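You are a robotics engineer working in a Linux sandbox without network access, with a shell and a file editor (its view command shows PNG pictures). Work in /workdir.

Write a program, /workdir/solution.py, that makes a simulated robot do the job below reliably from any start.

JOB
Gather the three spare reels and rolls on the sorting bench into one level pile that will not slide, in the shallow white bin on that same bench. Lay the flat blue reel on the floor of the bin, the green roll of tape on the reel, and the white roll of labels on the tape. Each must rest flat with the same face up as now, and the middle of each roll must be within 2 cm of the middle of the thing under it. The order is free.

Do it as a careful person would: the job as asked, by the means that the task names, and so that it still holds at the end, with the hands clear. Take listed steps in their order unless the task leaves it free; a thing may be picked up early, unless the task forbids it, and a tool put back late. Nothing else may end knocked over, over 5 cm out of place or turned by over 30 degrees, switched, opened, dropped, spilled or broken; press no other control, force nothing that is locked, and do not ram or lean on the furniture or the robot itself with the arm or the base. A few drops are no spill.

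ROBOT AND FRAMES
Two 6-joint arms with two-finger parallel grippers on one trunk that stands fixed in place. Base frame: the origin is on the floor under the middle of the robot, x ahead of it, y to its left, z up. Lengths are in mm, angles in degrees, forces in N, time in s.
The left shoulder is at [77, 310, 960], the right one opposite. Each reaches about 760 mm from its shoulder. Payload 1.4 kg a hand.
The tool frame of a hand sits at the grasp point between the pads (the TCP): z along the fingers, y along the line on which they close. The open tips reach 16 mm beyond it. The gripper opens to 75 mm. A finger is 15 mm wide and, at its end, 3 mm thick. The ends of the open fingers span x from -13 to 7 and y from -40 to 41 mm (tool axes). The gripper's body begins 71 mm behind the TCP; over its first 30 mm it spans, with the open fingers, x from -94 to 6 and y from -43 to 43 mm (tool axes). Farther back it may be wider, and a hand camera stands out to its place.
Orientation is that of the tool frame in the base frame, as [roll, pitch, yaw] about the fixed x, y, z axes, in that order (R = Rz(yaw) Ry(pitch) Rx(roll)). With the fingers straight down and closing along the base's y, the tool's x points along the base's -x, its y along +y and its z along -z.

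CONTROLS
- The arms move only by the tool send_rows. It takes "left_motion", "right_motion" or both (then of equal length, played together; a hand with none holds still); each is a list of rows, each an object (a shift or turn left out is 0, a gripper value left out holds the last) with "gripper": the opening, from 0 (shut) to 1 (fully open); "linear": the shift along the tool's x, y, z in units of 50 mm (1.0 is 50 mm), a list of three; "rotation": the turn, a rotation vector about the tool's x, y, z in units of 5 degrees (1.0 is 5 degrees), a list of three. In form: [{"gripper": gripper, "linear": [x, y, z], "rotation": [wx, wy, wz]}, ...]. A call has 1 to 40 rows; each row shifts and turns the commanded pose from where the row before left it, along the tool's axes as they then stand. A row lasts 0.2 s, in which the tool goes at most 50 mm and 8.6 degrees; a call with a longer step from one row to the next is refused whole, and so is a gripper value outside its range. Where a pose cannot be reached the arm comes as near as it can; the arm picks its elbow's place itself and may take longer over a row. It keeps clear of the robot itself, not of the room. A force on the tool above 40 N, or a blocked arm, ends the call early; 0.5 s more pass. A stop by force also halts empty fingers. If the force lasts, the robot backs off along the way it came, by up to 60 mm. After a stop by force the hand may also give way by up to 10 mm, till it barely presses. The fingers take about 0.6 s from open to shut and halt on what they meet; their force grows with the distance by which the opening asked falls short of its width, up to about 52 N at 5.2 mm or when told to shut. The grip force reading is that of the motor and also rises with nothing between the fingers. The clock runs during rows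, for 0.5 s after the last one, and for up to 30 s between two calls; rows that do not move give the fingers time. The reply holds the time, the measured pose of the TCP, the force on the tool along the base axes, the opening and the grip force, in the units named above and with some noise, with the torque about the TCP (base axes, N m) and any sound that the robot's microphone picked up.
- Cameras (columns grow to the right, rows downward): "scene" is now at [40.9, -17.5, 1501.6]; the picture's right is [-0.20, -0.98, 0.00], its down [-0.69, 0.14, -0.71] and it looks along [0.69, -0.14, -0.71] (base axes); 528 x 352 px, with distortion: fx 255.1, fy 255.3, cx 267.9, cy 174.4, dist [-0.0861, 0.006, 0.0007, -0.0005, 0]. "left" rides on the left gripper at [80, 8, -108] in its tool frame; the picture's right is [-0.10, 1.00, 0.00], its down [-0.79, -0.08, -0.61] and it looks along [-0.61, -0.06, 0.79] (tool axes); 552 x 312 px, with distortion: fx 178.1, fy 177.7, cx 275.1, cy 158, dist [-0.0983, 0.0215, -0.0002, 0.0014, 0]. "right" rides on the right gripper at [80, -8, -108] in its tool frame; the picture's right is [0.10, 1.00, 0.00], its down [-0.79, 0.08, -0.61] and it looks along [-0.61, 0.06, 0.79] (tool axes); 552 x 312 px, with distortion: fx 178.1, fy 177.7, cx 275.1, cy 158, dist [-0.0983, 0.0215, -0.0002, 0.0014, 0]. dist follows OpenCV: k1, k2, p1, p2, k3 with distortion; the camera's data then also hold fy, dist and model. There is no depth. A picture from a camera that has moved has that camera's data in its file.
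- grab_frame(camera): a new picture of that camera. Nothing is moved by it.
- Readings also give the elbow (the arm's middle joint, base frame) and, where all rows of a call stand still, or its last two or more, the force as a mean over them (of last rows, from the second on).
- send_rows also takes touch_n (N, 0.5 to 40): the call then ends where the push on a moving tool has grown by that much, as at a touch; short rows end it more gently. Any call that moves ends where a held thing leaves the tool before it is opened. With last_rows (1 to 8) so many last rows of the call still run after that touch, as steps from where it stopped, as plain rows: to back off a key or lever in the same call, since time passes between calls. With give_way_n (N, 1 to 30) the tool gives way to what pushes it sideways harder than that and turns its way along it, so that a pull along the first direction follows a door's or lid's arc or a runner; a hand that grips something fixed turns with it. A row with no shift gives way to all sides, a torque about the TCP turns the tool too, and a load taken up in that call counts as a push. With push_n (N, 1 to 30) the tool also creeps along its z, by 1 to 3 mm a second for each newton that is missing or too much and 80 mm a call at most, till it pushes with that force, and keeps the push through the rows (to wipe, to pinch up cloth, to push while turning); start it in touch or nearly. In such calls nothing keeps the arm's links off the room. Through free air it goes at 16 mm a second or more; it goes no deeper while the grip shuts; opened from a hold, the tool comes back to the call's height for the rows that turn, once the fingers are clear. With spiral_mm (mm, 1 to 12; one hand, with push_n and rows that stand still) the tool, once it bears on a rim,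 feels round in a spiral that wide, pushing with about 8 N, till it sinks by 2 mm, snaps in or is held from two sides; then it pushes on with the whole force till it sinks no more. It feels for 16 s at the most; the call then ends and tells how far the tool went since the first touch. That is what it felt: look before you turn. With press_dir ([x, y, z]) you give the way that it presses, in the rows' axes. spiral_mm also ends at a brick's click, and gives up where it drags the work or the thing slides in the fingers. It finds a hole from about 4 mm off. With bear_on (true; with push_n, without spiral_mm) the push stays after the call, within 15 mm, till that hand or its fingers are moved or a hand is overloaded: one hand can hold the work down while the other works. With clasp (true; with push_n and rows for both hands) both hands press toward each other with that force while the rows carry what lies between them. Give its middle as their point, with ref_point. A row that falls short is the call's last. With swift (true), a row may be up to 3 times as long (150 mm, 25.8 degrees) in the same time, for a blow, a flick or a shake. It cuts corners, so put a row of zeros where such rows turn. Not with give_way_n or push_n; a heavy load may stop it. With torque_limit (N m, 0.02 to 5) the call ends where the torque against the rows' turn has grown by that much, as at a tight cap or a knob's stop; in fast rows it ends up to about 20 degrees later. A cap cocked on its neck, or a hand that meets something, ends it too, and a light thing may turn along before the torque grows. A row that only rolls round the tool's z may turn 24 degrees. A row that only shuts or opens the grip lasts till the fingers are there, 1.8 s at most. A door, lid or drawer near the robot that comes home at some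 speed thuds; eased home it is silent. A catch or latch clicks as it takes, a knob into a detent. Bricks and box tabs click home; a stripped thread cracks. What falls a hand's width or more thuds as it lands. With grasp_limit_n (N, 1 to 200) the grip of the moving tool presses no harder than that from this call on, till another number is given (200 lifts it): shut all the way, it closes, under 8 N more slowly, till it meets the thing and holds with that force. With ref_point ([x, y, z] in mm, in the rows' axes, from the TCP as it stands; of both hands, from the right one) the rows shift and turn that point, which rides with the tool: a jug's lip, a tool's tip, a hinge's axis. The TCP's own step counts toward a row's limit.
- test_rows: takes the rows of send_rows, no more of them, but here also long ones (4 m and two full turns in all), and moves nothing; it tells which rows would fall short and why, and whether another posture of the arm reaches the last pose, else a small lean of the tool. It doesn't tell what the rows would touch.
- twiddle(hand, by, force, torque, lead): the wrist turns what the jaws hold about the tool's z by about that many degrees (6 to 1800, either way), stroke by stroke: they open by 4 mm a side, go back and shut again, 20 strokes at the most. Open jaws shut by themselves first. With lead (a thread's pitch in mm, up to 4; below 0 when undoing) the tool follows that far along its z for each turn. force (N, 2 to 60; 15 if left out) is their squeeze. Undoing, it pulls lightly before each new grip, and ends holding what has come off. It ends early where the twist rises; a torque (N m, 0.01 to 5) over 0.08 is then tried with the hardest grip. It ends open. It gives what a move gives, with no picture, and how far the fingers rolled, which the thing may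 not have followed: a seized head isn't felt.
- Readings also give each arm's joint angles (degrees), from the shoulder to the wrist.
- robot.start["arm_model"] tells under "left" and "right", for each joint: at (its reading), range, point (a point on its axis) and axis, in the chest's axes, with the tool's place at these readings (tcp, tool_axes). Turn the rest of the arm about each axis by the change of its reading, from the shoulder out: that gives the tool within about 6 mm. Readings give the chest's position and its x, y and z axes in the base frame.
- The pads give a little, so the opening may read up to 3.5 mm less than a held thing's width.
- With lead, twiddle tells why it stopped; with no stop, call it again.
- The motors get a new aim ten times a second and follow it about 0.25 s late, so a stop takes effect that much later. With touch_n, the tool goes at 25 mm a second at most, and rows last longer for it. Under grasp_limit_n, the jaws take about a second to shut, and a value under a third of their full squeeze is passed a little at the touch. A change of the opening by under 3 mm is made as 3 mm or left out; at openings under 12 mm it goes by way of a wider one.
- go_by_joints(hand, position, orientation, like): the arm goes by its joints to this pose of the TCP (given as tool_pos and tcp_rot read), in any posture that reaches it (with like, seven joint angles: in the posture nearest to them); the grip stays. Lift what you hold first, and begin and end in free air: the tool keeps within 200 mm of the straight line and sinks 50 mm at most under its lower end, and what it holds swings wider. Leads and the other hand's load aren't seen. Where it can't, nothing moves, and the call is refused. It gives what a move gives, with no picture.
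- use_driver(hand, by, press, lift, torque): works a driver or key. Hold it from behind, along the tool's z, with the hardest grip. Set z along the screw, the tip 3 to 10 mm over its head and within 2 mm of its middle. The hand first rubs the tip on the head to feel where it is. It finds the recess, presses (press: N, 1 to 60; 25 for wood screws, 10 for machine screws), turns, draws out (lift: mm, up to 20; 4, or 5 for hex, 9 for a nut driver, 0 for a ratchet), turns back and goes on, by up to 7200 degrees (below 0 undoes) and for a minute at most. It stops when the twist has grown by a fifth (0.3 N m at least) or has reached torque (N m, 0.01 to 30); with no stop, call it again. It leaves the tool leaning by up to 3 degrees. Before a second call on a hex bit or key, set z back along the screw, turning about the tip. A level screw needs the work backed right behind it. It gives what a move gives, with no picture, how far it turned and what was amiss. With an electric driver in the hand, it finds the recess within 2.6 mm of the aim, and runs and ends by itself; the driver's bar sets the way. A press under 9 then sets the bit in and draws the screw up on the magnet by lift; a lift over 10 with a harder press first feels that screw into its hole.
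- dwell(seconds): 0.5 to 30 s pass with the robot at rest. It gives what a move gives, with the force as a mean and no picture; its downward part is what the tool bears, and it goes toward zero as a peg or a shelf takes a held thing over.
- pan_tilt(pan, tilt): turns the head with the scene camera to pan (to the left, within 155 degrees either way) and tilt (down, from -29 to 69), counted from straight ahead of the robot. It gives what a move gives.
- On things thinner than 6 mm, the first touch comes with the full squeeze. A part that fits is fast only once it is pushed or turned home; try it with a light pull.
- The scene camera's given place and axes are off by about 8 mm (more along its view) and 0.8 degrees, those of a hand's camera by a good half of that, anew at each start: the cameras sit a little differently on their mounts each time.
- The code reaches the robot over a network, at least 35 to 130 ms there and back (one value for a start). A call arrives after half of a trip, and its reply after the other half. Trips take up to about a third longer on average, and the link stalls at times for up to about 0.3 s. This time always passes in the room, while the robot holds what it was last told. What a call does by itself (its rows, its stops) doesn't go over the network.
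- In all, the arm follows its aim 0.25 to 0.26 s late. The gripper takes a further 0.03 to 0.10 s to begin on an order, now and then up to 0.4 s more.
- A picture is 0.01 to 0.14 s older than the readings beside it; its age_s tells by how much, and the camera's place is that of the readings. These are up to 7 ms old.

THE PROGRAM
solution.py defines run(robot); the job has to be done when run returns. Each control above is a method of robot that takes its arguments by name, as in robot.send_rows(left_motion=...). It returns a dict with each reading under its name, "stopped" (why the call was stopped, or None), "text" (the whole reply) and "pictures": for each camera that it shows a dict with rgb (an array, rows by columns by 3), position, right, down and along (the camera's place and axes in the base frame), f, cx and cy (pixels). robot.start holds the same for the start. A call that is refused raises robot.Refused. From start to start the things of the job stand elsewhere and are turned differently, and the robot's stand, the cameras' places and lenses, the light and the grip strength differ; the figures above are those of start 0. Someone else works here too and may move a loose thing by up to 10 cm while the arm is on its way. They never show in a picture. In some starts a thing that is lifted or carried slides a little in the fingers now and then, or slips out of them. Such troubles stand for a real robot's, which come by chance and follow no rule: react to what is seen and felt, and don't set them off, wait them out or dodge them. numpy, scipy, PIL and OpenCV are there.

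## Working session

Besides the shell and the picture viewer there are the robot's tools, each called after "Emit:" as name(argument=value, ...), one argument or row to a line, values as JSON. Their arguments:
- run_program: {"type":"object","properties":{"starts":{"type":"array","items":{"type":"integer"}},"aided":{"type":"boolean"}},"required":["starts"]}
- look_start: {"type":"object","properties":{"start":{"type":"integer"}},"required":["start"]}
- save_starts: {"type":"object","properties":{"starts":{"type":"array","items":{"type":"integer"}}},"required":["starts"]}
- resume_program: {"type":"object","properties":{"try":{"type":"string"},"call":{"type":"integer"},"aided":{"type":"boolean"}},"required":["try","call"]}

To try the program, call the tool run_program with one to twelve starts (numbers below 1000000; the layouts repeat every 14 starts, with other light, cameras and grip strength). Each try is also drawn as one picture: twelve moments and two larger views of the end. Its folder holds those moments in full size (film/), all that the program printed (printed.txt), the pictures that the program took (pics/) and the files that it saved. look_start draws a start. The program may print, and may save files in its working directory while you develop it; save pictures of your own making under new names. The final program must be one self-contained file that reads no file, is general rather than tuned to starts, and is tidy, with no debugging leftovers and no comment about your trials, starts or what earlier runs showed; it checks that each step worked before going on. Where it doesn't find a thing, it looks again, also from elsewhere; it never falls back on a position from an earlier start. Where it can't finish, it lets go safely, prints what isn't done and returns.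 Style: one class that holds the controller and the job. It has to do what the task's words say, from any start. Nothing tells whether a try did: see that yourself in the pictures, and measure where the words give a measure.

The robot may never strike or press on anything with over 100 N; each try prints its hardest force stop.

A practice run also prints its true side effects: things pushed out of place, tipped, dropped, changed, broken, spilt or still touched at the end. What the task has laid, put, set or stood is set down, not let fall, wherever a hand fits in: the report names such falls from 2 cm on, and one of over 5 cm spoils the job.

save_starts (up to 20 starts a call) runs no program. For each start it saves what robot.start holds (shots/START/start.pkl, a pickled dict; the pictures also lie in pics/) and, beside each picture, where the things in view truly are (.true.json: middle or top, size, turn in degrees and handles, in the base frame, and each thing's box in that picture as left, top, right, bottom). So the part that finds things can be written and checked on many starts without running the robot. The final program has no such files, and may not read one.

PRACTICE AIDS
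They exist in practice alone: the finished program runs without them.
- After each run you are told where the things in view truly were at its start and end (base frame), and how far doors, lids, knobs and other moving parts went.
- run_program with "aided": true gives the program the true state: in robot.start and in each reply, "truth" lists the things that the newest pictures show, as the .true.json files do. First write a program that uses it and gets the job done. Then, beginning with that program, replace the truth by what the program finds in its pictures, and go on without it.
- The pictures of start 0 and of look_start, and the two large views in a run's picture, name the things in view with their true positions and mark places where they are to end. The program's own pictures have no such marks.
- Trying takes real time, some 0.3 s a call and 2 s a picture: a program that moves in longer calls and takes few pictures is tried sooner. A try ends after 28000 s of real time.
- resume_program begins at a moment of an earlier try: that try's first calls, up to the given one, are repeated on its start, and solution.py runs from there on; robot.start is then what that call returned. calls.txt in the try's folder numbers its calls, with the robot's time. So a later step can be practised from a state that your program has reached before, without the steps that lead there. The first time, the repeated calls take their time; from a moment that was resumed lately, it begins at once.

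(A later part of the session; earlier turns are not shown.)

Emit:
run_program(
  starts=[3,5,0,10],
  aided=true,
)

```text
start 3: the program ran to its end; ended at 118 s after 101 calls; force stops 0; side effects: none; picture: runs/006_start3/film.png
truly, at the start (base frame, mm): terminal reel middle [488.0, -4.0, 831.0], turned -117.0 degrees; parts bin middle [581.0, -182.0, 845.0], turned -99.0 degrees; insulating tape middle [438.0, -113.0, 829.0], turned 101.0 degrees; label roll middle [410.0, -402.0, 842.0], turned 126.0 degrees; pinion motor middle [543.0, 304.0, 841.0], turned 27.0 degrees; pinion motor middle [538.0, 259.0, 841.0], turned 166.0 degrees; pinion motor middle [542.0, 352.0, 841.0], turned 57.0 degrees; pinion motor middle [538.0, 396.0, 841.0], turned 158.0 degrees; pinion motor middle [542.0, 443.0, 841.0], turned 64.0 degrees; pinion motor middle [587.0, 305.0, 841.0], turned 96.0 degrees; pinion motor middle [586.0, 351.0, 841.0], turned 131.0 degrees; pinion motor middle [589.0, 258.0, 841.0], turned 27.0 degrees; pinion motor middle [588.0, 396.0, 841.0], turned 46.0 degrees; pinion motor middle [589.0, 440.0, 841.0], turned -58.0 degrees; parts tray middle [610.0, 350.0, 828.0], turned -90.0 degrees; pinion motor middle [633.0, 303.0, 841.0], turned -122.0 degrees
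truly, at the end (base frame, mm): terminal reel middle [585.0, -185.0, 835.0], turned -153.0 degrees; parts bin middle [581.0, -182.0, 845.0], turned -99.0 degrees; insulating tape middle [589.0, -186.0, 855.0], turned 88.0 degrees; label roll middle [590.0, -181.0, 887.0], turned 155.0 degrees
The pile is in the white bin.
time 118.4 pics 23 calls 101

start 5: the program ran to its end; ended at 127 s after 103 calls; force stops 0; side effects: none; picture: runs/006_start5/film.png
truly, at the start (base frame, mm): terminal reel middle [572.0, 94.0, 831.0], turned 153.0 degrees; parts bin middle [439.0, -76.0, 845.0], turned -158.0 degrees; insulating tape middle [409.0, 255.0, 829.0], turned 109.0 degrees; label roll middle [357.0, -270.0, 842.0], turned -152.0 degrees; pinion motor middle [488.0, 359.0, 841.0], turned 166.0 degrees; pinion motor middle [539.0, 358.0, 841.0], turned 27.0 degrees; pinion motor middle [493.0, 404.0, 841.0], turned 27.0 degrees; pinion motor middle [537.0, 405.0, 841.0], turned 96.0 degrees; pinion motor middle [582.0, 357.0, 841.0], turned -103.0 degrees; pinion motor middle [492.0, 452.0, 841.0], turned 57.0 degrees; pinion motor middle [583.0, 403.0, 841.0], turned -122.0 degrees; pinion motor middle [536.0, 451.0, 841.0], turned 131.0 degrees; pinion motor middle [628.0, 356.0, 841.0], turned -103.0 degrees; pinion motor middle [488.0, 496.0, 841.0], turned 158.0 degrees; parts tray middle [560.0, 450.0, 828.0], turned -90.0 degrees
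truly, at the end (base frame, mm): terminal reel middle [431.0, -73.0, 835.0], turned 100.0 degrees; parts bin middle [439.0, -76.0, 845.0], turned -158.0 degrees; insulating tape middle [436.0, -80.0, 855.0], turned 52.0 degrees; label roll middle [431.0, -80.0, 887.0], turned -123.0 degrees; pinion motor middle [492.0, 543.0, 841.0], turned 64.0 degrees; pinion motor middle [488.0, 496.0, 841.0], turned 158.0 degrees; pinion motor middle [492.0, 452.0, 841.0], turned 57.0 degrees; pinion motor middle [493.0, 404.0, 841.0], turned 27.0 degrees; pinion motor middle [539.0, 540.0, 841.0], turned -58.0 degrees; pinion motor middle [538.0, 496.0, 841.0], turned 46.0 degrees; pinion motor middle [488.0, 359.0, 841.0], turned 166.0 degrees
The pile is in the white bin.
time 127.5 pics 24 calls 103

start 0: the program ran to its end; ended at 187 s after 151 calls; force stops 0; side effects: none; picture: runs/006_start0/film.png
truly, at the start (base frame, mm): terminal reel middle [592.0, 223.0, 831.0], turned -177.0 degrees; parts bin middle [630.0, -104.0, 845.0], turned 89.0 degrees; insulating tape middle [411.0, -25.0, 829.0], turned 152.0 degrees; label roll middle [601.0, -285.0, 842.0], turned -18.0 degrees; pinion motor middle [538.0, 446.0, 841.0], turned 158.0 degrees; pinion motor middle [542.0, 493.0, 841.0], turned 64.0 degrees; pinion motor middle [542.0, 402.0, 841.0], turned 57.0 degrees; pinion motor middle [543.0, 354.0, 841.0], turned 27.0 degrees; pinion motor middle [538.0, 309.0, 841.0], turned 166.0 degrees; pinion motor middle [588.0, 446.0, 841.0], turned 46.0 degrees; pinion motor middle [589.0, 490.0, 841.0], turned -58.0 degrees; pinion motor middle [586.0, 401.0, 841.0], turned 131.0 degrees; pinion motor middle [587.0, 355.0, 841.0],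 turned 96.0 degrees; pinion motor middle [589.0, 308.0, 841.0], turned 27.0 degrees; parts tray middle [610.0, 400.0, 828.0], turned -90.0 degrees; pinion motor middle [633.0, 448.0, 841.0], turned 117.0 degrees
truly, at the end (base frame, mm): terminal reel middle [623.0, -112.0, 835.0], turned 136.0 degrees; parts bin middle [630.0, -104.0, 845.0], turned 89.0 degrees; insulating tape middle [634.0, -118.0, 855.0], turned 118.0 degrees; label roll middle [638.0, -116.0, 887.0], turned -2.0 degrees
Looking again: the blue reel is not where it was.
The pile is in the white bin.
time 186.6 pics 34 calls 151

start 10: the program ran to its end; ended at 122 s after 102 calls; force stops 0; side effects: none; picture: runs/006_start10/film.png
truly, at the start (base frame, mm): terminal reel middle [479.0, 254.0, 831.0], turned -173.0 degrees; parts bin middle [410.0, 36.0, 845.0], turned -91.0 degrees; insulating tape middle [361.0, 254.0, 829.0], turned 153.0 degrees; label roll middle [519.0, -236.0, 842.0], turned 119.0 degrees; pinion motor middle [488.0, 359.0, 841.0], turned 166.0 degrees; pinion motor middle [493.0, 404.0, 841.0], turned 27.0 degrees; pinion motor middle [539.0, 358.0, 841.0], turned 27.0 degrees; pinion motor middle [492.0, 452.0, 841.0], turned 57.0 degrees; pinion motor middle [488.0, 496.0, 841.0], turned 158.0 degrees; pinion motor middle [582.0, 357.0, 841.0], turned -103.0 degrees; sealed motor can carton middle [580.0, -550.0, 885.0], turned -92.0 degrees; pinion motor middle [583.0, 403.0, 841.0], turned -122.0 degrees; parts tray middle [560.0, 450.0, 828.0], turned -90.0 degrees; pinion motor middle [538.0, 496.0, 841.0], turned 46.0 degrees; pinion motor middle [492.0, 543.0, 841.0], turned 64.0 degrees; pinion motor middle [628.0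, 356.0, 841.0], turned -103.0 degrees
truly, at the end (base frame, mm): terminal reel middle [409.0, 35.0, 835.0], turned -174.0 degrees; parts bin middle [410.0, 36.0, 845.0], turned -91.0 degrees; insulating tape middle [412.0, 40.0, 855.0], turned 154.0 degrees; label roll middle [424.0, 48.0, 887.0], turned 139.0 degrees; pinion motor middle [488.0, 496.0, 841.0], turned 158.0 degrees; pinion motor middle [492.0, 543.0, 841.0], turned 64.0 degrees; pinion motor middle [492.0, 452.0, 841.0], turned 57.0 degrees; pinion motor middle [493.0, 404.0, 841.0], turned 27.0 degrees; pinion motor middle [488.0, 359.0, 841.0], turned 166.0 degrees; pinion motor middle [539.0, 540.0, 841.0], turned -58.0 degrees; pinion motor middle [538.0, 496.0, 841.0], turned 46.0 degrees; pinion motor middle [536.0, 451.0, 841.0], turned 131.0 degrees; pinion motor middle [537.0, 405.0, 841.0], turned 96.0 degrees; sealed motor can carton middle [580.0, -550.0, 885.0], turned -92.0 degrees
The pile is in the white bin.
time 122.0 pics 22 calls 102
```

```bash
cd /workdir && cat dev/build.sh && wc -l dev/part1.py dev/part2.py dev/tail.py && cat dev/part1.py
```

```text
#!/bin/bash
cd /workdir
if [ "$1" = final ]; then cat dev/part1.py dev/part2.py > solution.py; else cat dev/part1.py dev/part2.py dev/tail.py > solution.py; fi
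cat dev/part1.py dev/part2.py > dev/sol.py
python3 -c "import ast;ast.parse(open('solution.py').read())"
  440 dev/part1.py
  419 dev/part2.py
   66 dev/tail.py
  925 total
"""Pile the blue reel, the green tape and the white label roll in the white bin.

The head camera maps the bench. Every grasp and every set-down is then steered by the
hand's own camera, which is first calibrated on the fingers that it sees.
Lengths are in mm, angles in degrees.
"""
from functools import partial
from itertools import product
from types import SimpleNamespace

import cv2
import numpy as np
from scipy.spatial.transform import Rotation

UP = np.array([0.0, 0.0, 1.0])
BENCH = 820.0
MAP_LOW, MAP_HIGH, MAP_STEP = np.array([200.0, -700.0]), np.array([950.0, 700.0]), 2.0

# Rings on a top face are (radius, colour, +1 if that colour lies inside the ring).
THINGS = {
    "reel": SimpleNamespace(name="blue reel", radius=35.0, height=22.0, colour="blue", grip=0.0,
                            face=(14, 30), waist=None, rings=[(10.4, "blue", -1)]),
    "tape": SimpleNamespace(name="green tape", radius=31.0, height=19.0, colour="lime", grip=0.0,
                            face=(23, 28), waist=31.0, rings=[(20.5, "lime", -1), (16.6, "cream", -1)]),
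    "labels": SimpleNamespace(name="white label roll", radius=30.0, height=45.0, colour="white", grip=14.0,
                              face=(14, 26), waist=26.0, rings=[(10.4, "white", -1)]),
}
ORDER = ("reel", "tape", "labels")
BIN = SimpleNamespace(half=np.array([103.5, 73.5]), height=50.0, lip=4.5, wall=7.0, floor=3.0)

ARM_AXIS = {"left": np.array([60.0, 300.0]), "right": np.array([60.0, -300.0])}
SIDE = {"left": 1.0, "right": -1.0}
OPENING = 75.0
PINCH = np.array([0.0, 0.0, 12.0])
EASY_STRETCH, FULL_STRETCH = 496.0, 506.0
SURVEY_SPREAD = [10, 10, 1, 0.5, 0.5, 0.1]
SQUEEZE = 25.0
STAND_BACK = 22.0
TILTS = range(15, 51, 5)
SWINGS = (0, 15, -15, 30, -30, 45, -45, 60, -60, 75, -75)


# ---------------------------------------------------------------- geometry

def unit(vector):
    return vector / np.linalg.norm(vector, axis=-1, keepdims=True)


def turn(vector):
    """Rotation matrix of a rotation vector in degrees."""
    return Rotation.from_rotvec(vector, degrees=True).as_matrix()


def turn_between(start, end):
    """The smallest rotation that takes one direction to another."""
    return Rotation.align_vectors([end], [start])[0].as_matrix()


def angle_between(a, b):
    return float(np.degrees(np.arccos(np.clip(unit(a) @ unit(b), -1, 1))))


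def ahead(heading):
    return np.array([np.cos(np.radians(heading)), np.sin(np.radians(heading)), 0.0])


def attitude(heading, tilt):
    """Tool axes that close level, with the fingers tilted from straight down toward a heading."""
    return turn(heading * UP) @ turn([0, -tilt, 0]) @ np.diag([-1.0, 1.0, -1.0])


def heading_frame(axes):
    """The level directions along and across a tool's heading, and up, as rows."""
    return np.array([np.cross(axes[:, 1], UP), axes[:, 1], UP])


def to_polar(hand, point):
    """Bearing, distance and height of a point about an arm's first joint."""
    x, y = point[:2] - ARM_AXIS[hand]
    return np.array([np.degrees(np.arctan2(y, x)), np.hypot(x, y), point[2]])


def from_polar(hand, bearing, distance, height):
    return np.append(ARM_AXIS[hand], height) + distance * ahead(bearing)


def stretch(hand, position, axes):
    """How far the wrist is from the shoulder in a pose; infinite where the wrist cannot bend to it."""
    upper, fore, elbow_offset = 264.0, 252.3, 13.8
    bearing, distance, height = to_polar(hand, position - 166.4 * axes[:, 2] - 44.0 * axes[:, 0])
    link = unit(np.array([axes[:, 2] @ ahead(bearing), axes[2, 2]]))
    wrist = np.array([distance - 20.0, height - 960.0]) - 74.0 * link
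    span = np.linalg.norm(wrist)
    if not 150 < span < upper + fore:
        return np.inf
    fore_slope = np.arctan2(wrist[1], wrist[0]) - np.arccos((fore**2 + span**2 - upper**2) / (2 * fore * span))
    bend = np.degrees(fore_slope - np.arctan2(link[1], link[0])) - elbow_offset
    return span if abs(bend) < 78 else np.inf


def sweep(hand, start, end, step):
    """Poses from one (position, axes) to another, swung about the arm's first joint."""
    a, b = to_polar(hand, start[0]), to_polar(hand, end[0])
    first, last = turn(-a[0] * UP) @ start[1], turn(-b[0] * UP) @ end[1]
    twist = Rotation.from_matrix(first.T @ last).as_rotvec(degrees=True)
    length = np.linalg.norm((b - a) * [np.radians(max(a[1], b[1])), 1, 1])
    count = int(np.ceil(max(length / step, (np.linalg.norm(twist) + abs(b[0] - a[0])) / 6, 1e-3)))
    poses = []
    for part in np.arange(1, count + 1) / count:
        polar = a + part * (b - a)
        poses.append((from_polar(hand, *polar), turn(polar[0] * UP) @ first @ turn(part * twist)))
    return poses


def finger_points(gap, side):
    """Points on one finger's inner and outer faces, in the tool frame."""
    sections = ((16, 3), (4, 5), (-12, 8), (-26, 13), (-45, 19), (-65, 25))
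    return np.array([(x, side * (gap / 2 + y), z) for z, thick in sections for y in (0, thick)
                     for x in np.linspace(7, 0.74 * (z - 13) - 7, 3)])


def hand_points(gap):
    """Points on the fingers, the gripper's body and its camera, in the tool frame."""
    body = [(x, y, z) for x in (6, -44, -94) for y in (-45, -15, 15, 45) for z in (-71, -101)]
    wrist = [(-44 + 35 * x, 35 * y, z) for x, y, _ in map(ahead, range(0, 360, 60)) for z in (-140, -190)]
    stalk = [(x, y, -112) for x in (25, 45, 65) for y in (-12, 12)]
    camera = [(x, y, z) for x, z in ((70, -114), (90, -100), (103, -118)) for y in (-20, 0, 20)]
    return np.vstack([finger_points(gap, 1), finger_points(gap, -1), body, wrist, stalk, camera])


def rim_points(kind):
    """Points round a thing's top and foot, from the middle of its top."""
    thing = THINGS[kind]
    return np.array([thing.radius * ahead(angle) - z * UP for angle in range(0, 360, 30) for z in (0, thing.height)])


def grasp_position(kind, top, axes):
    """Where the TCP stands to pinch a thing's sides, with the tips clear of what it rests on."""
    thing = THINGS[kind]
    tips_below_pinch = -(axes @ [7.0, 0.0, 4.0])[2]
    return top + (4.5 + thing.grip + tips_below_pinch - thing.height) * UP - axes @ PINCH


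def apart(a, b):
    """Level distance between points."""
    return np.linalg.norm((a - b)[..., :2], axis=-1)


# ---------------------------------------------------------------- pictures

def ramp(value, zero, one):
    return np.clip((value - zero) / (one - zero), 0, 1).astype(np.float32)


def make_view(picture):
    """A picture with its camera and with colour maps, taken relative to the bench's green mat."""
    rgb = picture["rgb"].astype(np.float32)
    soft = cv2.GaussianBlur(rgb, (0, 0), 0.8)
    log = np.log(soft + 10)
    tones = np.dstack([log[..., 0] - log[..., 1], log[..., 2] - log[..., 1], log[..., 1]])
    red, blue, _ = np.moveaxis(tones, -1, 0)
    mat = (red < -0.35) & (-0.6 < blue) & (blue < -0.08) & (blue > red + 0.1)
    red, blue, light = np.moveaxis(tones - (np.median(tones[mat], 0) if mat.sum() > 500 else [-0.6, -0.26, 4.7]), -1, 0)
    maps = {
        "mat": ramp(red, 0.35, 0.2) * ramp(np.abs(blue), 0.3, 0.18) * ramp(light, -1.0, -0.75),
        "blue": ramp(blue - 0.5 * red, 0.4, 0.9),
        "lime": ramp(0.7 * red - 1.3 * blue, 0.12, 0.26) * ramp(red, 0.45, 0.2),
        "white": ramp(red, 0.2, 0.4) * ramp(np.abs(blue - 0.26), 0.42, 0.25) * ramp(light, -0.3, 0.15)
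        * ramp(red - blue, 0.72, 0.55),
        "cream": ramp(red, 0.25, 0.55) * ramp(blue, 0.25, 0.1) * ramp(light, -1.1, -0.4),
        "card": ramp(red - blue, 0.6, 0.8) * ramp(red, 0.5, 0.7),
        "black": ramp(light, -0.25, -0.6) * ramp(blue, 0.9, 0.6),
        "bright": soft.mean(-1),
    }
    return SimpleNamespace(rgb=rgb, maps=maps, shown=np.ones(rgb.shape[:2], np.float32),
                           origin=np.array(picture["position"], float),
                           axes=np.array([picture["right"], picture["down"], picture["along"]], float),
                           focal=np.array([picture["f"], picture.get("fy", picture["f"])]),
                           middle=np.array([picture["cx"], picture["cy"]]), dist=picture.get("dist", np.zeros(5)))


def project(view, points):
    local = (points - view.origin) @ view.axes.T
    depth = np.maximum(local[..., 2], 1.0)
    x, y = local[..., 0] / depth, local[..., 1] / depth
    k1, k2, p1, p2, k3 = view.dist
    r2 = np.minimum(x * x + y * y, 5.0)
    gain = 1 + r2 * (k1 + r2 * (k2 + r2 * k3))
    bent = np.stack([x * gain + 2 * p1 * x * y + p2 * (r2 + 2 * x * x),
                     y * gain + 2 * p2 * x * y + p1 * (r2 + 2 * y * y)], -1)
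    return np.clip(bent * view.focal + view.middle, -2000, 2000)


def sample(image, pixels):
    pixels = pixels.astype(np.float32)
    return cv2.remap(image, pixels[..., 0], pixels[..., 1], cv2.INTER_LINEAR)


def hide(view, points):
    """Mark the part of the picture that a body in front of the camera covers."""
    hull = cv2.convexHull(np.round(project(view, points)).astype(np.int32))
    cv2.fillConvexPoly(view.shown, hull, 0)
    cv2.polylines(view.shown, [hull], True, 0, 4)


def level_grid(low, high, height, step=MAP_STEP):
    x, y = np.meshgrid(np.arange(low[0], high[0], step), np.arange(low[1], high[1], step), indexing="ij")
    return np.dstack([x, y, np.full_like(x, height)])


def mean_under(image, mask):
    return cv2.filter2D(image, -1, mask.astype(np.float32) / mask.sum())


def spot_round(view, kind, low, high, top, count):
    """The likeliest middles of a thing's top face at a given height, as (point, score)."""
    thing, border = THINGS[kind], 24
    grid = level_grid(low - border * MAP_STEP, high + border * MAP_STEP, top)
    pixels = project(view, grid)
    colour, bright = sample(view.maps[thing.colour], pixels), sample(view.maps["bright"], pixels)
    radius = np.hypot(*np.mgrid[-border:border + 1, -border:border + 1]) * MAP_STEP
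    face = mean_under(colour, (radius >= thing.face[0]) & (radius <= thing.face[1]))
    beyond = mean_under(colour, np.abs(radius - thing.radius - 9) < 3)
    hub = mean_under(bright, radius < 6) / (mean_under(bright, (radius > 14) & (radius < 26)) + 1)
    hollow = np.maximum(ramp(hub, 0.95, 0.6), ramp(mean_under(colour, radius < 8), 0.6, 0.2))
    score = ramp(face, 0.3, 0.8) * hollow * (1 - 0.7 * beyond)
    grid, score = grid[border:-border, border:-border], score[border:-border, border:-border].copy()
    spots = []
    while len(spots) < count and score.max() > 0.1:
        best = np.unravel_index(score.argmax(), score.shape)
        spots.append((grid[best], float(score[best])))
        score[np.linalg.norm(grid - grid[best], axis=-1) < 25] = 0
    return spots


def spot_bin(view, middle, leeway, yaws):
    """The likeliest middle and yaw of the white bin's rim, from its silhouette near a guessed middle."""
    step, border = 4.0, 60
    grid = level_grid(middle - leeway - border * step, middle + leeway + border * step, middle[2], step)
    pixels = project(view, grid)
    contrast = sample((view.maps["white"] - 0.5) * view.shown, pixels)
    eye = view.origin - middle
    best = (-1.0, None, None)
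    for yaw in yaws:
        rim = bin_corners(BIN.half, 0.0) @ turn(yaw * UP).T
        foot = bin_corners(BIN.half - BIN.lip, -BIN.height) @ turn(yaw * UP).T
        foot = eye + (foot - eye) * eye[2] / (eye[2] + BIN.height)
        hull = cv2.convexHull(np.round(np.vstack([rim, foot])[:, 1::-1] / step + border).astype(np.int32))
        shape = cv2.fillConvexPoly(np.zeros((2 * border + 1,) * 2, np.uint8), hull, 1)
        band = np.ones((9, 9), np.uint8)
        score = mean_under(contrast, shape - cv2.erode(shape, band)) - mean_under(contrast, cv2.dilate(shape, band) - shape)
        score = score[border:-border, border:-border]
        cell = np.unravel_index(score.argmax(), score.shape)
        if score[cell] > best[0]:
            best = (score[cell], grid[border:-border, border:-border][cell], yaw)
    return best[1:]


def bin_corners(half, z):
    return np.array([[x * half[0], y * half[1], z] for x, y in ((1, 1), (1, -1), (-1, -1), (-1, 1))])


def round_outline(kind, eye):
    """The edges of a thing that an eye in the thing's frame sees: (points, along, outward, colour)."""
    thing = THINGS[kind]
    facing, distance = np.arctan2(eye[1], eye[0]), np.hypot(eye[0], eye[1])
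    limit = np.arccos(min(thing.radius / distance, 0.9))
    near, far = np.linspace(0.15 - limit, limit - 0.15, 16), np.linspace(limit, 2 * np.pi - limit, 26)

    def arc(radius, z, angles, rise, colour=thing.colour, sign=1):
        out = np.column_stack([np.cos(facing + angles), np.sin(facing + angles), 0 * angles])
        return radius * out + z * UP, np.cross(UP, out), sign * out + rise * UP, colour

    edges = [arc(thing.radius, 0, far if eye[2] > 0 else near, 1),
             arc(thing.radius, -thing.height, near if eye[2] > -thing.height else far, -1)]
    if thing.waist is None:
        edges.append(arc(thing.radius, -1.5, near, -1))
    elif distance > 0.5 * eye[2] + thing.radius:
        for sign in (1, -1):
            out = ahead(np.degrees(facing + sign * np.arccos(thing.waist / distance)))
            points = thing.waist * out - np.linspace(0.35, 0.65, 4)[:, None] * thing.height * UP
            edges.append((points, np.tile(UP, (4, 1)), np.tile(out, (4, 1)), thing.colour))
    if eye[2] > 0.25 * distance:
        edges += [arc(radius, 0, np.linspace(0, 2 * np.pi, 20, endpoint=False), 0, colour, sign)
                  for radius, colour, sign in thing.rings]
    return edges


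def bin_outline(eye):
    """The bin's silhouette: the foot of the walls that face the eye and the rim of the others."""
    edges = []
    for axis, sign in ((0, 1), (0, -1), (1, 1), (1, -1)):
        out, along = sign * np.eye(3)[axis], np.eye(3)[1 - axis]
        foot_shows = (eye @ out - BIN.half[axis]) * BIN.height > BIN.lip * eye[2]
        half, z = (BIN.half - BIN.lip, -BIN.height) if foot_shows else (BIN.half, 0.0)
        points = half[axis] * out + z * UP + np.linspace(-0.9, 0.9, 20)[:, None] * half[1 - axis] * along
        edges.append((points, np.tile(along, (20, 1)), np.tile(out, (20, 1)), "white"))
    return edges


def finger_outline(gap, _eye):
    """The inner and outer edges of both fingers as the hand's camera sees them, in the tool frame."""
    z = np.linspace(10, -24, 14)
    inner = np.column_stack([np.interp(z, [-26, -2, 13], [-35.5, -19.8, -6.9]), 0 * z + gap / 2 + 0.4, z])
    outer = np.column_stack([0 * z + 6.5, gap / 2 + np.interp(z, [-24, -12, 10], [12.2, 7.4, 3.5]), z])
    edges = []
    for side in (1, -1):
        for line, out in ((inner, -side), (outer, side)):
            points = line * [1, side, 1]
            edges.append((points, unit(np.gradient(points, axis=0)), np.tile([0.0, out, 0.0], (len(z), 1)), "black"))
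    return edges


def find_edges(view, pixels, normals, colour, width):
    """How far along each normal an edge lies that has the colour inside it, and how sure that is (0 to 1)."""
    steps = np.arange(-width - 2, width + 2.01, 0.5)
    probes = pixels[:, None] + steps[:, None] * normals[:, None]
    aside = normals[:, None, ::-1] * [1, -1]
    rgb = sum(sample(view.rgb, probes + k * aside) for k in (-1, 0, 1)) / 3
    slope = np.linalg.norm(rgb[:, 4:] - rgb[:, :-4], axis=-1)
    slope = (slope[:, :-2] + 2 * slope[:, 1:-1] + slope[:, 2:]) / 4
    before, at, after = slope[:, :-2], slope[:, 1:-1], slope[:, 2:]
    member = sample(view.maps[colour], probes)
    inside, drop, steps = member[:, :-8], member[:, :-8] - member[:, 8:], steps[4:-4]
    sure = np.where(drop > 0.25, 1.0, 0.5 * (inside > 0.5) * (at > 12)) * (at > 7) * (at >= np.maximum(before, after))
    score = sure * np.sqrt(at) * (0.3 + drop) * np.exp(-0.5 * (steps / width) ** 2)
    best = (np.arange(len(pixels)), score.argmax(1))
    fraction = 0.25 * (before - after)[best] / np.minimum((before - 2 * at + after)[best], -1e-6)
    return steps[best[1]] + np.clip(fraction, -0.25, 0.25), sure[best]


def fit_outline(view, outline, centre, axes, spread, slack=8.0):
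    """Fit a body's pose to the picture's edges.

    spread is the doubt in the given pose (three shifts, three turns) and slack how far off, in mm,
    an edge is looked for. The result's quality is the share of the outline that lies on an edge.
    """
    state, prior = np.zeros(6), np.diag(1 / np.square(spread, dtype=float))
    size = np.array(view.rgb.shape[1::-1])
    widest = slack * view.focal[0] / np.linalg.norm(centre - view.origin)

    def pixels_of(points, at):
        return project(view, centre + at[:3] + points @ (turn(at[3:]) @ axes).T)

    for width in (max(widest, 3), max(0.6 * widest, 2.5), max(0.3 * widest, 2.5), 2, 2):
        edges = outline((view.origin - centre - state[:3]) @ turn(state[3:]) @ axes)
        points, along, outward = (np.vstack([edge[i] for edge in edges]) for i in range(3))
        colours = np.concatenate([[edge[3]] * len(edge[0]) for edge in edges])
        pixels = pixels_of(points, state)
        normals = unit((pixels_of(points + 0.2 * along, state) - pixels)[:, ::-1] * [1, -1] + 1e-9)
        normals *= np.where(np.sum(normals * (pixels_of(points + 0.2 * outward, state) - pixels), 1) < 0, -1, 1)[:, None]
        offsets, found = np.zeros((2, len(points)))
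        for colour in set(colours):
            rows = colours == colour
            offsets[rows], found[rows] = find_edges(view, pixels[rows], normals[rows], colour, width)
        shown = np.all((pixels > 5) & (pixels < size - 6), 1) & (sample(view.shown, pixels[None])[0] > 0.5)
        found *= shown & np.all((pixels > width + 3) & (pixels < size - width - 4), 1)
        slopes = np.column_stack([np.sum((pixels_of(points, state + 0.1 * nudge) - pixels) * normals, 1) / 0.1
                                  for nudge in np.eye(6)])
        change = np.zeros(6)
        for scale in np.maximum(0.5, width * 0.7 ** np.arange(7)):
            weights = 2 * found / (1 + ((offsets - slopes @ change) / scale) ** 2) ** 2
            stiffness = slopes.T @ (slopes * weights[:, None]) + prior
            change = np.linalg.solve(stiffness, slopes.T @ (weights * offsets) - prior @ state)
        state = state + change
    good = found * (np.abs(offsets - slopes @ change) < 1.0)
    return SimpleNamespace(centre=centre + state[:3], axes=turn(state[3:]) @ axes, quality=good.sum() / max(shown.sum(), 0.6 * len(good)),
                           doubt=np.sqrt(np.diag(np.linalg.inv(stiffness))), pixels=pixels, good=good)


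def find_round(view, kind, low, high, top, spread):
    """Fitted poses of what may be a thing within a level window, each with a score."""
    fits = []
    for point, score in spot_round(view, kind, low, high, top, 3):
        fit = fit_outline(view, partial(round_outline, kind), point, np.eye(3), spread)
        fit = fit_outline(view, partial(round_outline, kind), fit.centre, fit.axes, spread, 4.0)
        fit.score = score * fit.quality
        fits.append(fit)
    return fits


def find_bin(view):
    """The pose of the white bin's rim in a view of the whole bench, or None."""
    grid = level_grid(MAP_LOW, MAP_HIGH, BENCH + BIN.height, 4.0)
    white = cv2.blur(sample(view.maps["white"], project(view, grid)), (33, 33))
    middle, yaw = spot_bin(view, grid[np.unravel_index(white.argmax(), white.shape)], 70.0, range(0, 180, 5))
    fit = fit_outline(view, bin_outline, middle, turn(yaw * UP), [15, 15, 3, 0.3, 0.3, 4], 10.0)
    return fit if fit.quality > 0.45 else None


def find_fingers(view, gap):
    """Fit the open fingers in a view that is given in the tool frame."""
    points, _, outward = (np.vstack([edge[i] for edge in finger_outline(gap, None)]) for i in range(3))
    shifts = np.mgrid[-12:13:2, -12:13:2, -16:17:4].reshape(3, -1).T.astype(float)
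    inside, outside = (sample(view.maps["black"], project(view, points + way * outward + shifts[:, None]))
                       for way in (-1.5, 1.5))
    shift = shifts[(inside - outside).mean(1).argmax()]
    return fit_outline(view, partial(finger_outline, gap), shift, np.eye(3), [6, 6, 8, 0.01, 0.01, 0.01], 3.0)


def bin_points(pose):
    """The corners of the bin's rim and foot."""
    return pose.centre + np.vstack([bin_corners(BIN.half, 0.0), bin_corners(BIN.half, -BIN.height)]) @ pose.axes.T


def beyond_rim(pose, points):
    """Level distance of points outside the bin's outer edge, negative within it."""
    excess = np.abs((points - pose.centre) @ pose.axes)[..., :2] - BIN.half
    return np.linalg.norm(np.maximum(excess, 0), axis=-1) + np.minimum(excess.max(-1), 0)


def map_fixtures(view):
    """Distance maps of the bench's edge and of the tall and low things on it, but for what the view hides."""
    def seen(image, height):
        return sample(image, project(view, level_grid(MAP_LOW, MAP_HIGH, BENCH + height))) > 0.5

    def tidy(mask, size):
        return cv2.morphologyEx(mask.astype(np.uint8), cv2.MORPH_OPEN, np.ones((size, size), np.uint8))

    def distance_to(mask):
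        return cv2.distanceTransform((mask == 0).astype(np.uint8), cv2.DIST_L2, 5) * MAP_STEP

    def filled(mask):
        for contour in cv2.findContours(mask, cv2.RETR_EXTERNAL, cv2.CHAIN_APPROX_SIMPLE)[0]:
            cv2.fillConvexPoly(mask, cv2.convexHull(contour), 1)
        return mask

    mat = tidy(seen(view.maps["mat"], 0), 15)
    bench = cv2.fillConvexPoly(np.zeros_like(mat), cv2.convexHull(cv2.findNonZero(mat)), 1)
    covered = 1 - view.maps["mat"]
    boxes = cv2.morphologyEx(np.maximum(view.maps["blue"], view.maps["card"]), cv2.MORPH_CLOSE, np.ones((9, 9), np.uint8))
    tall = filled(tidy(bench & seen(covered * view.shown, 0) & seen(boxes, 50) & seen(boxes, 100), 9))
    low = tidy(bench & seen(covered * view.shown, 0) & seen(covered * view.shown, 15), 7)
    return SimpleNamespace(edge=distance_to(bench == 0), solids=[(distance_to(tall), 135.0), (distance_to(low), 45.0)])


def map_cells(points):
    """Indices of points in the maps of the bench."""
    cells = np.round((np.clip(points[..., :2], MAP_LOW, MAP_HIGH - MAP_STEP) - MAP_LOW) / MAP_STEP).astype(int)
    return cells[..., 0], cells[..., 1]
```

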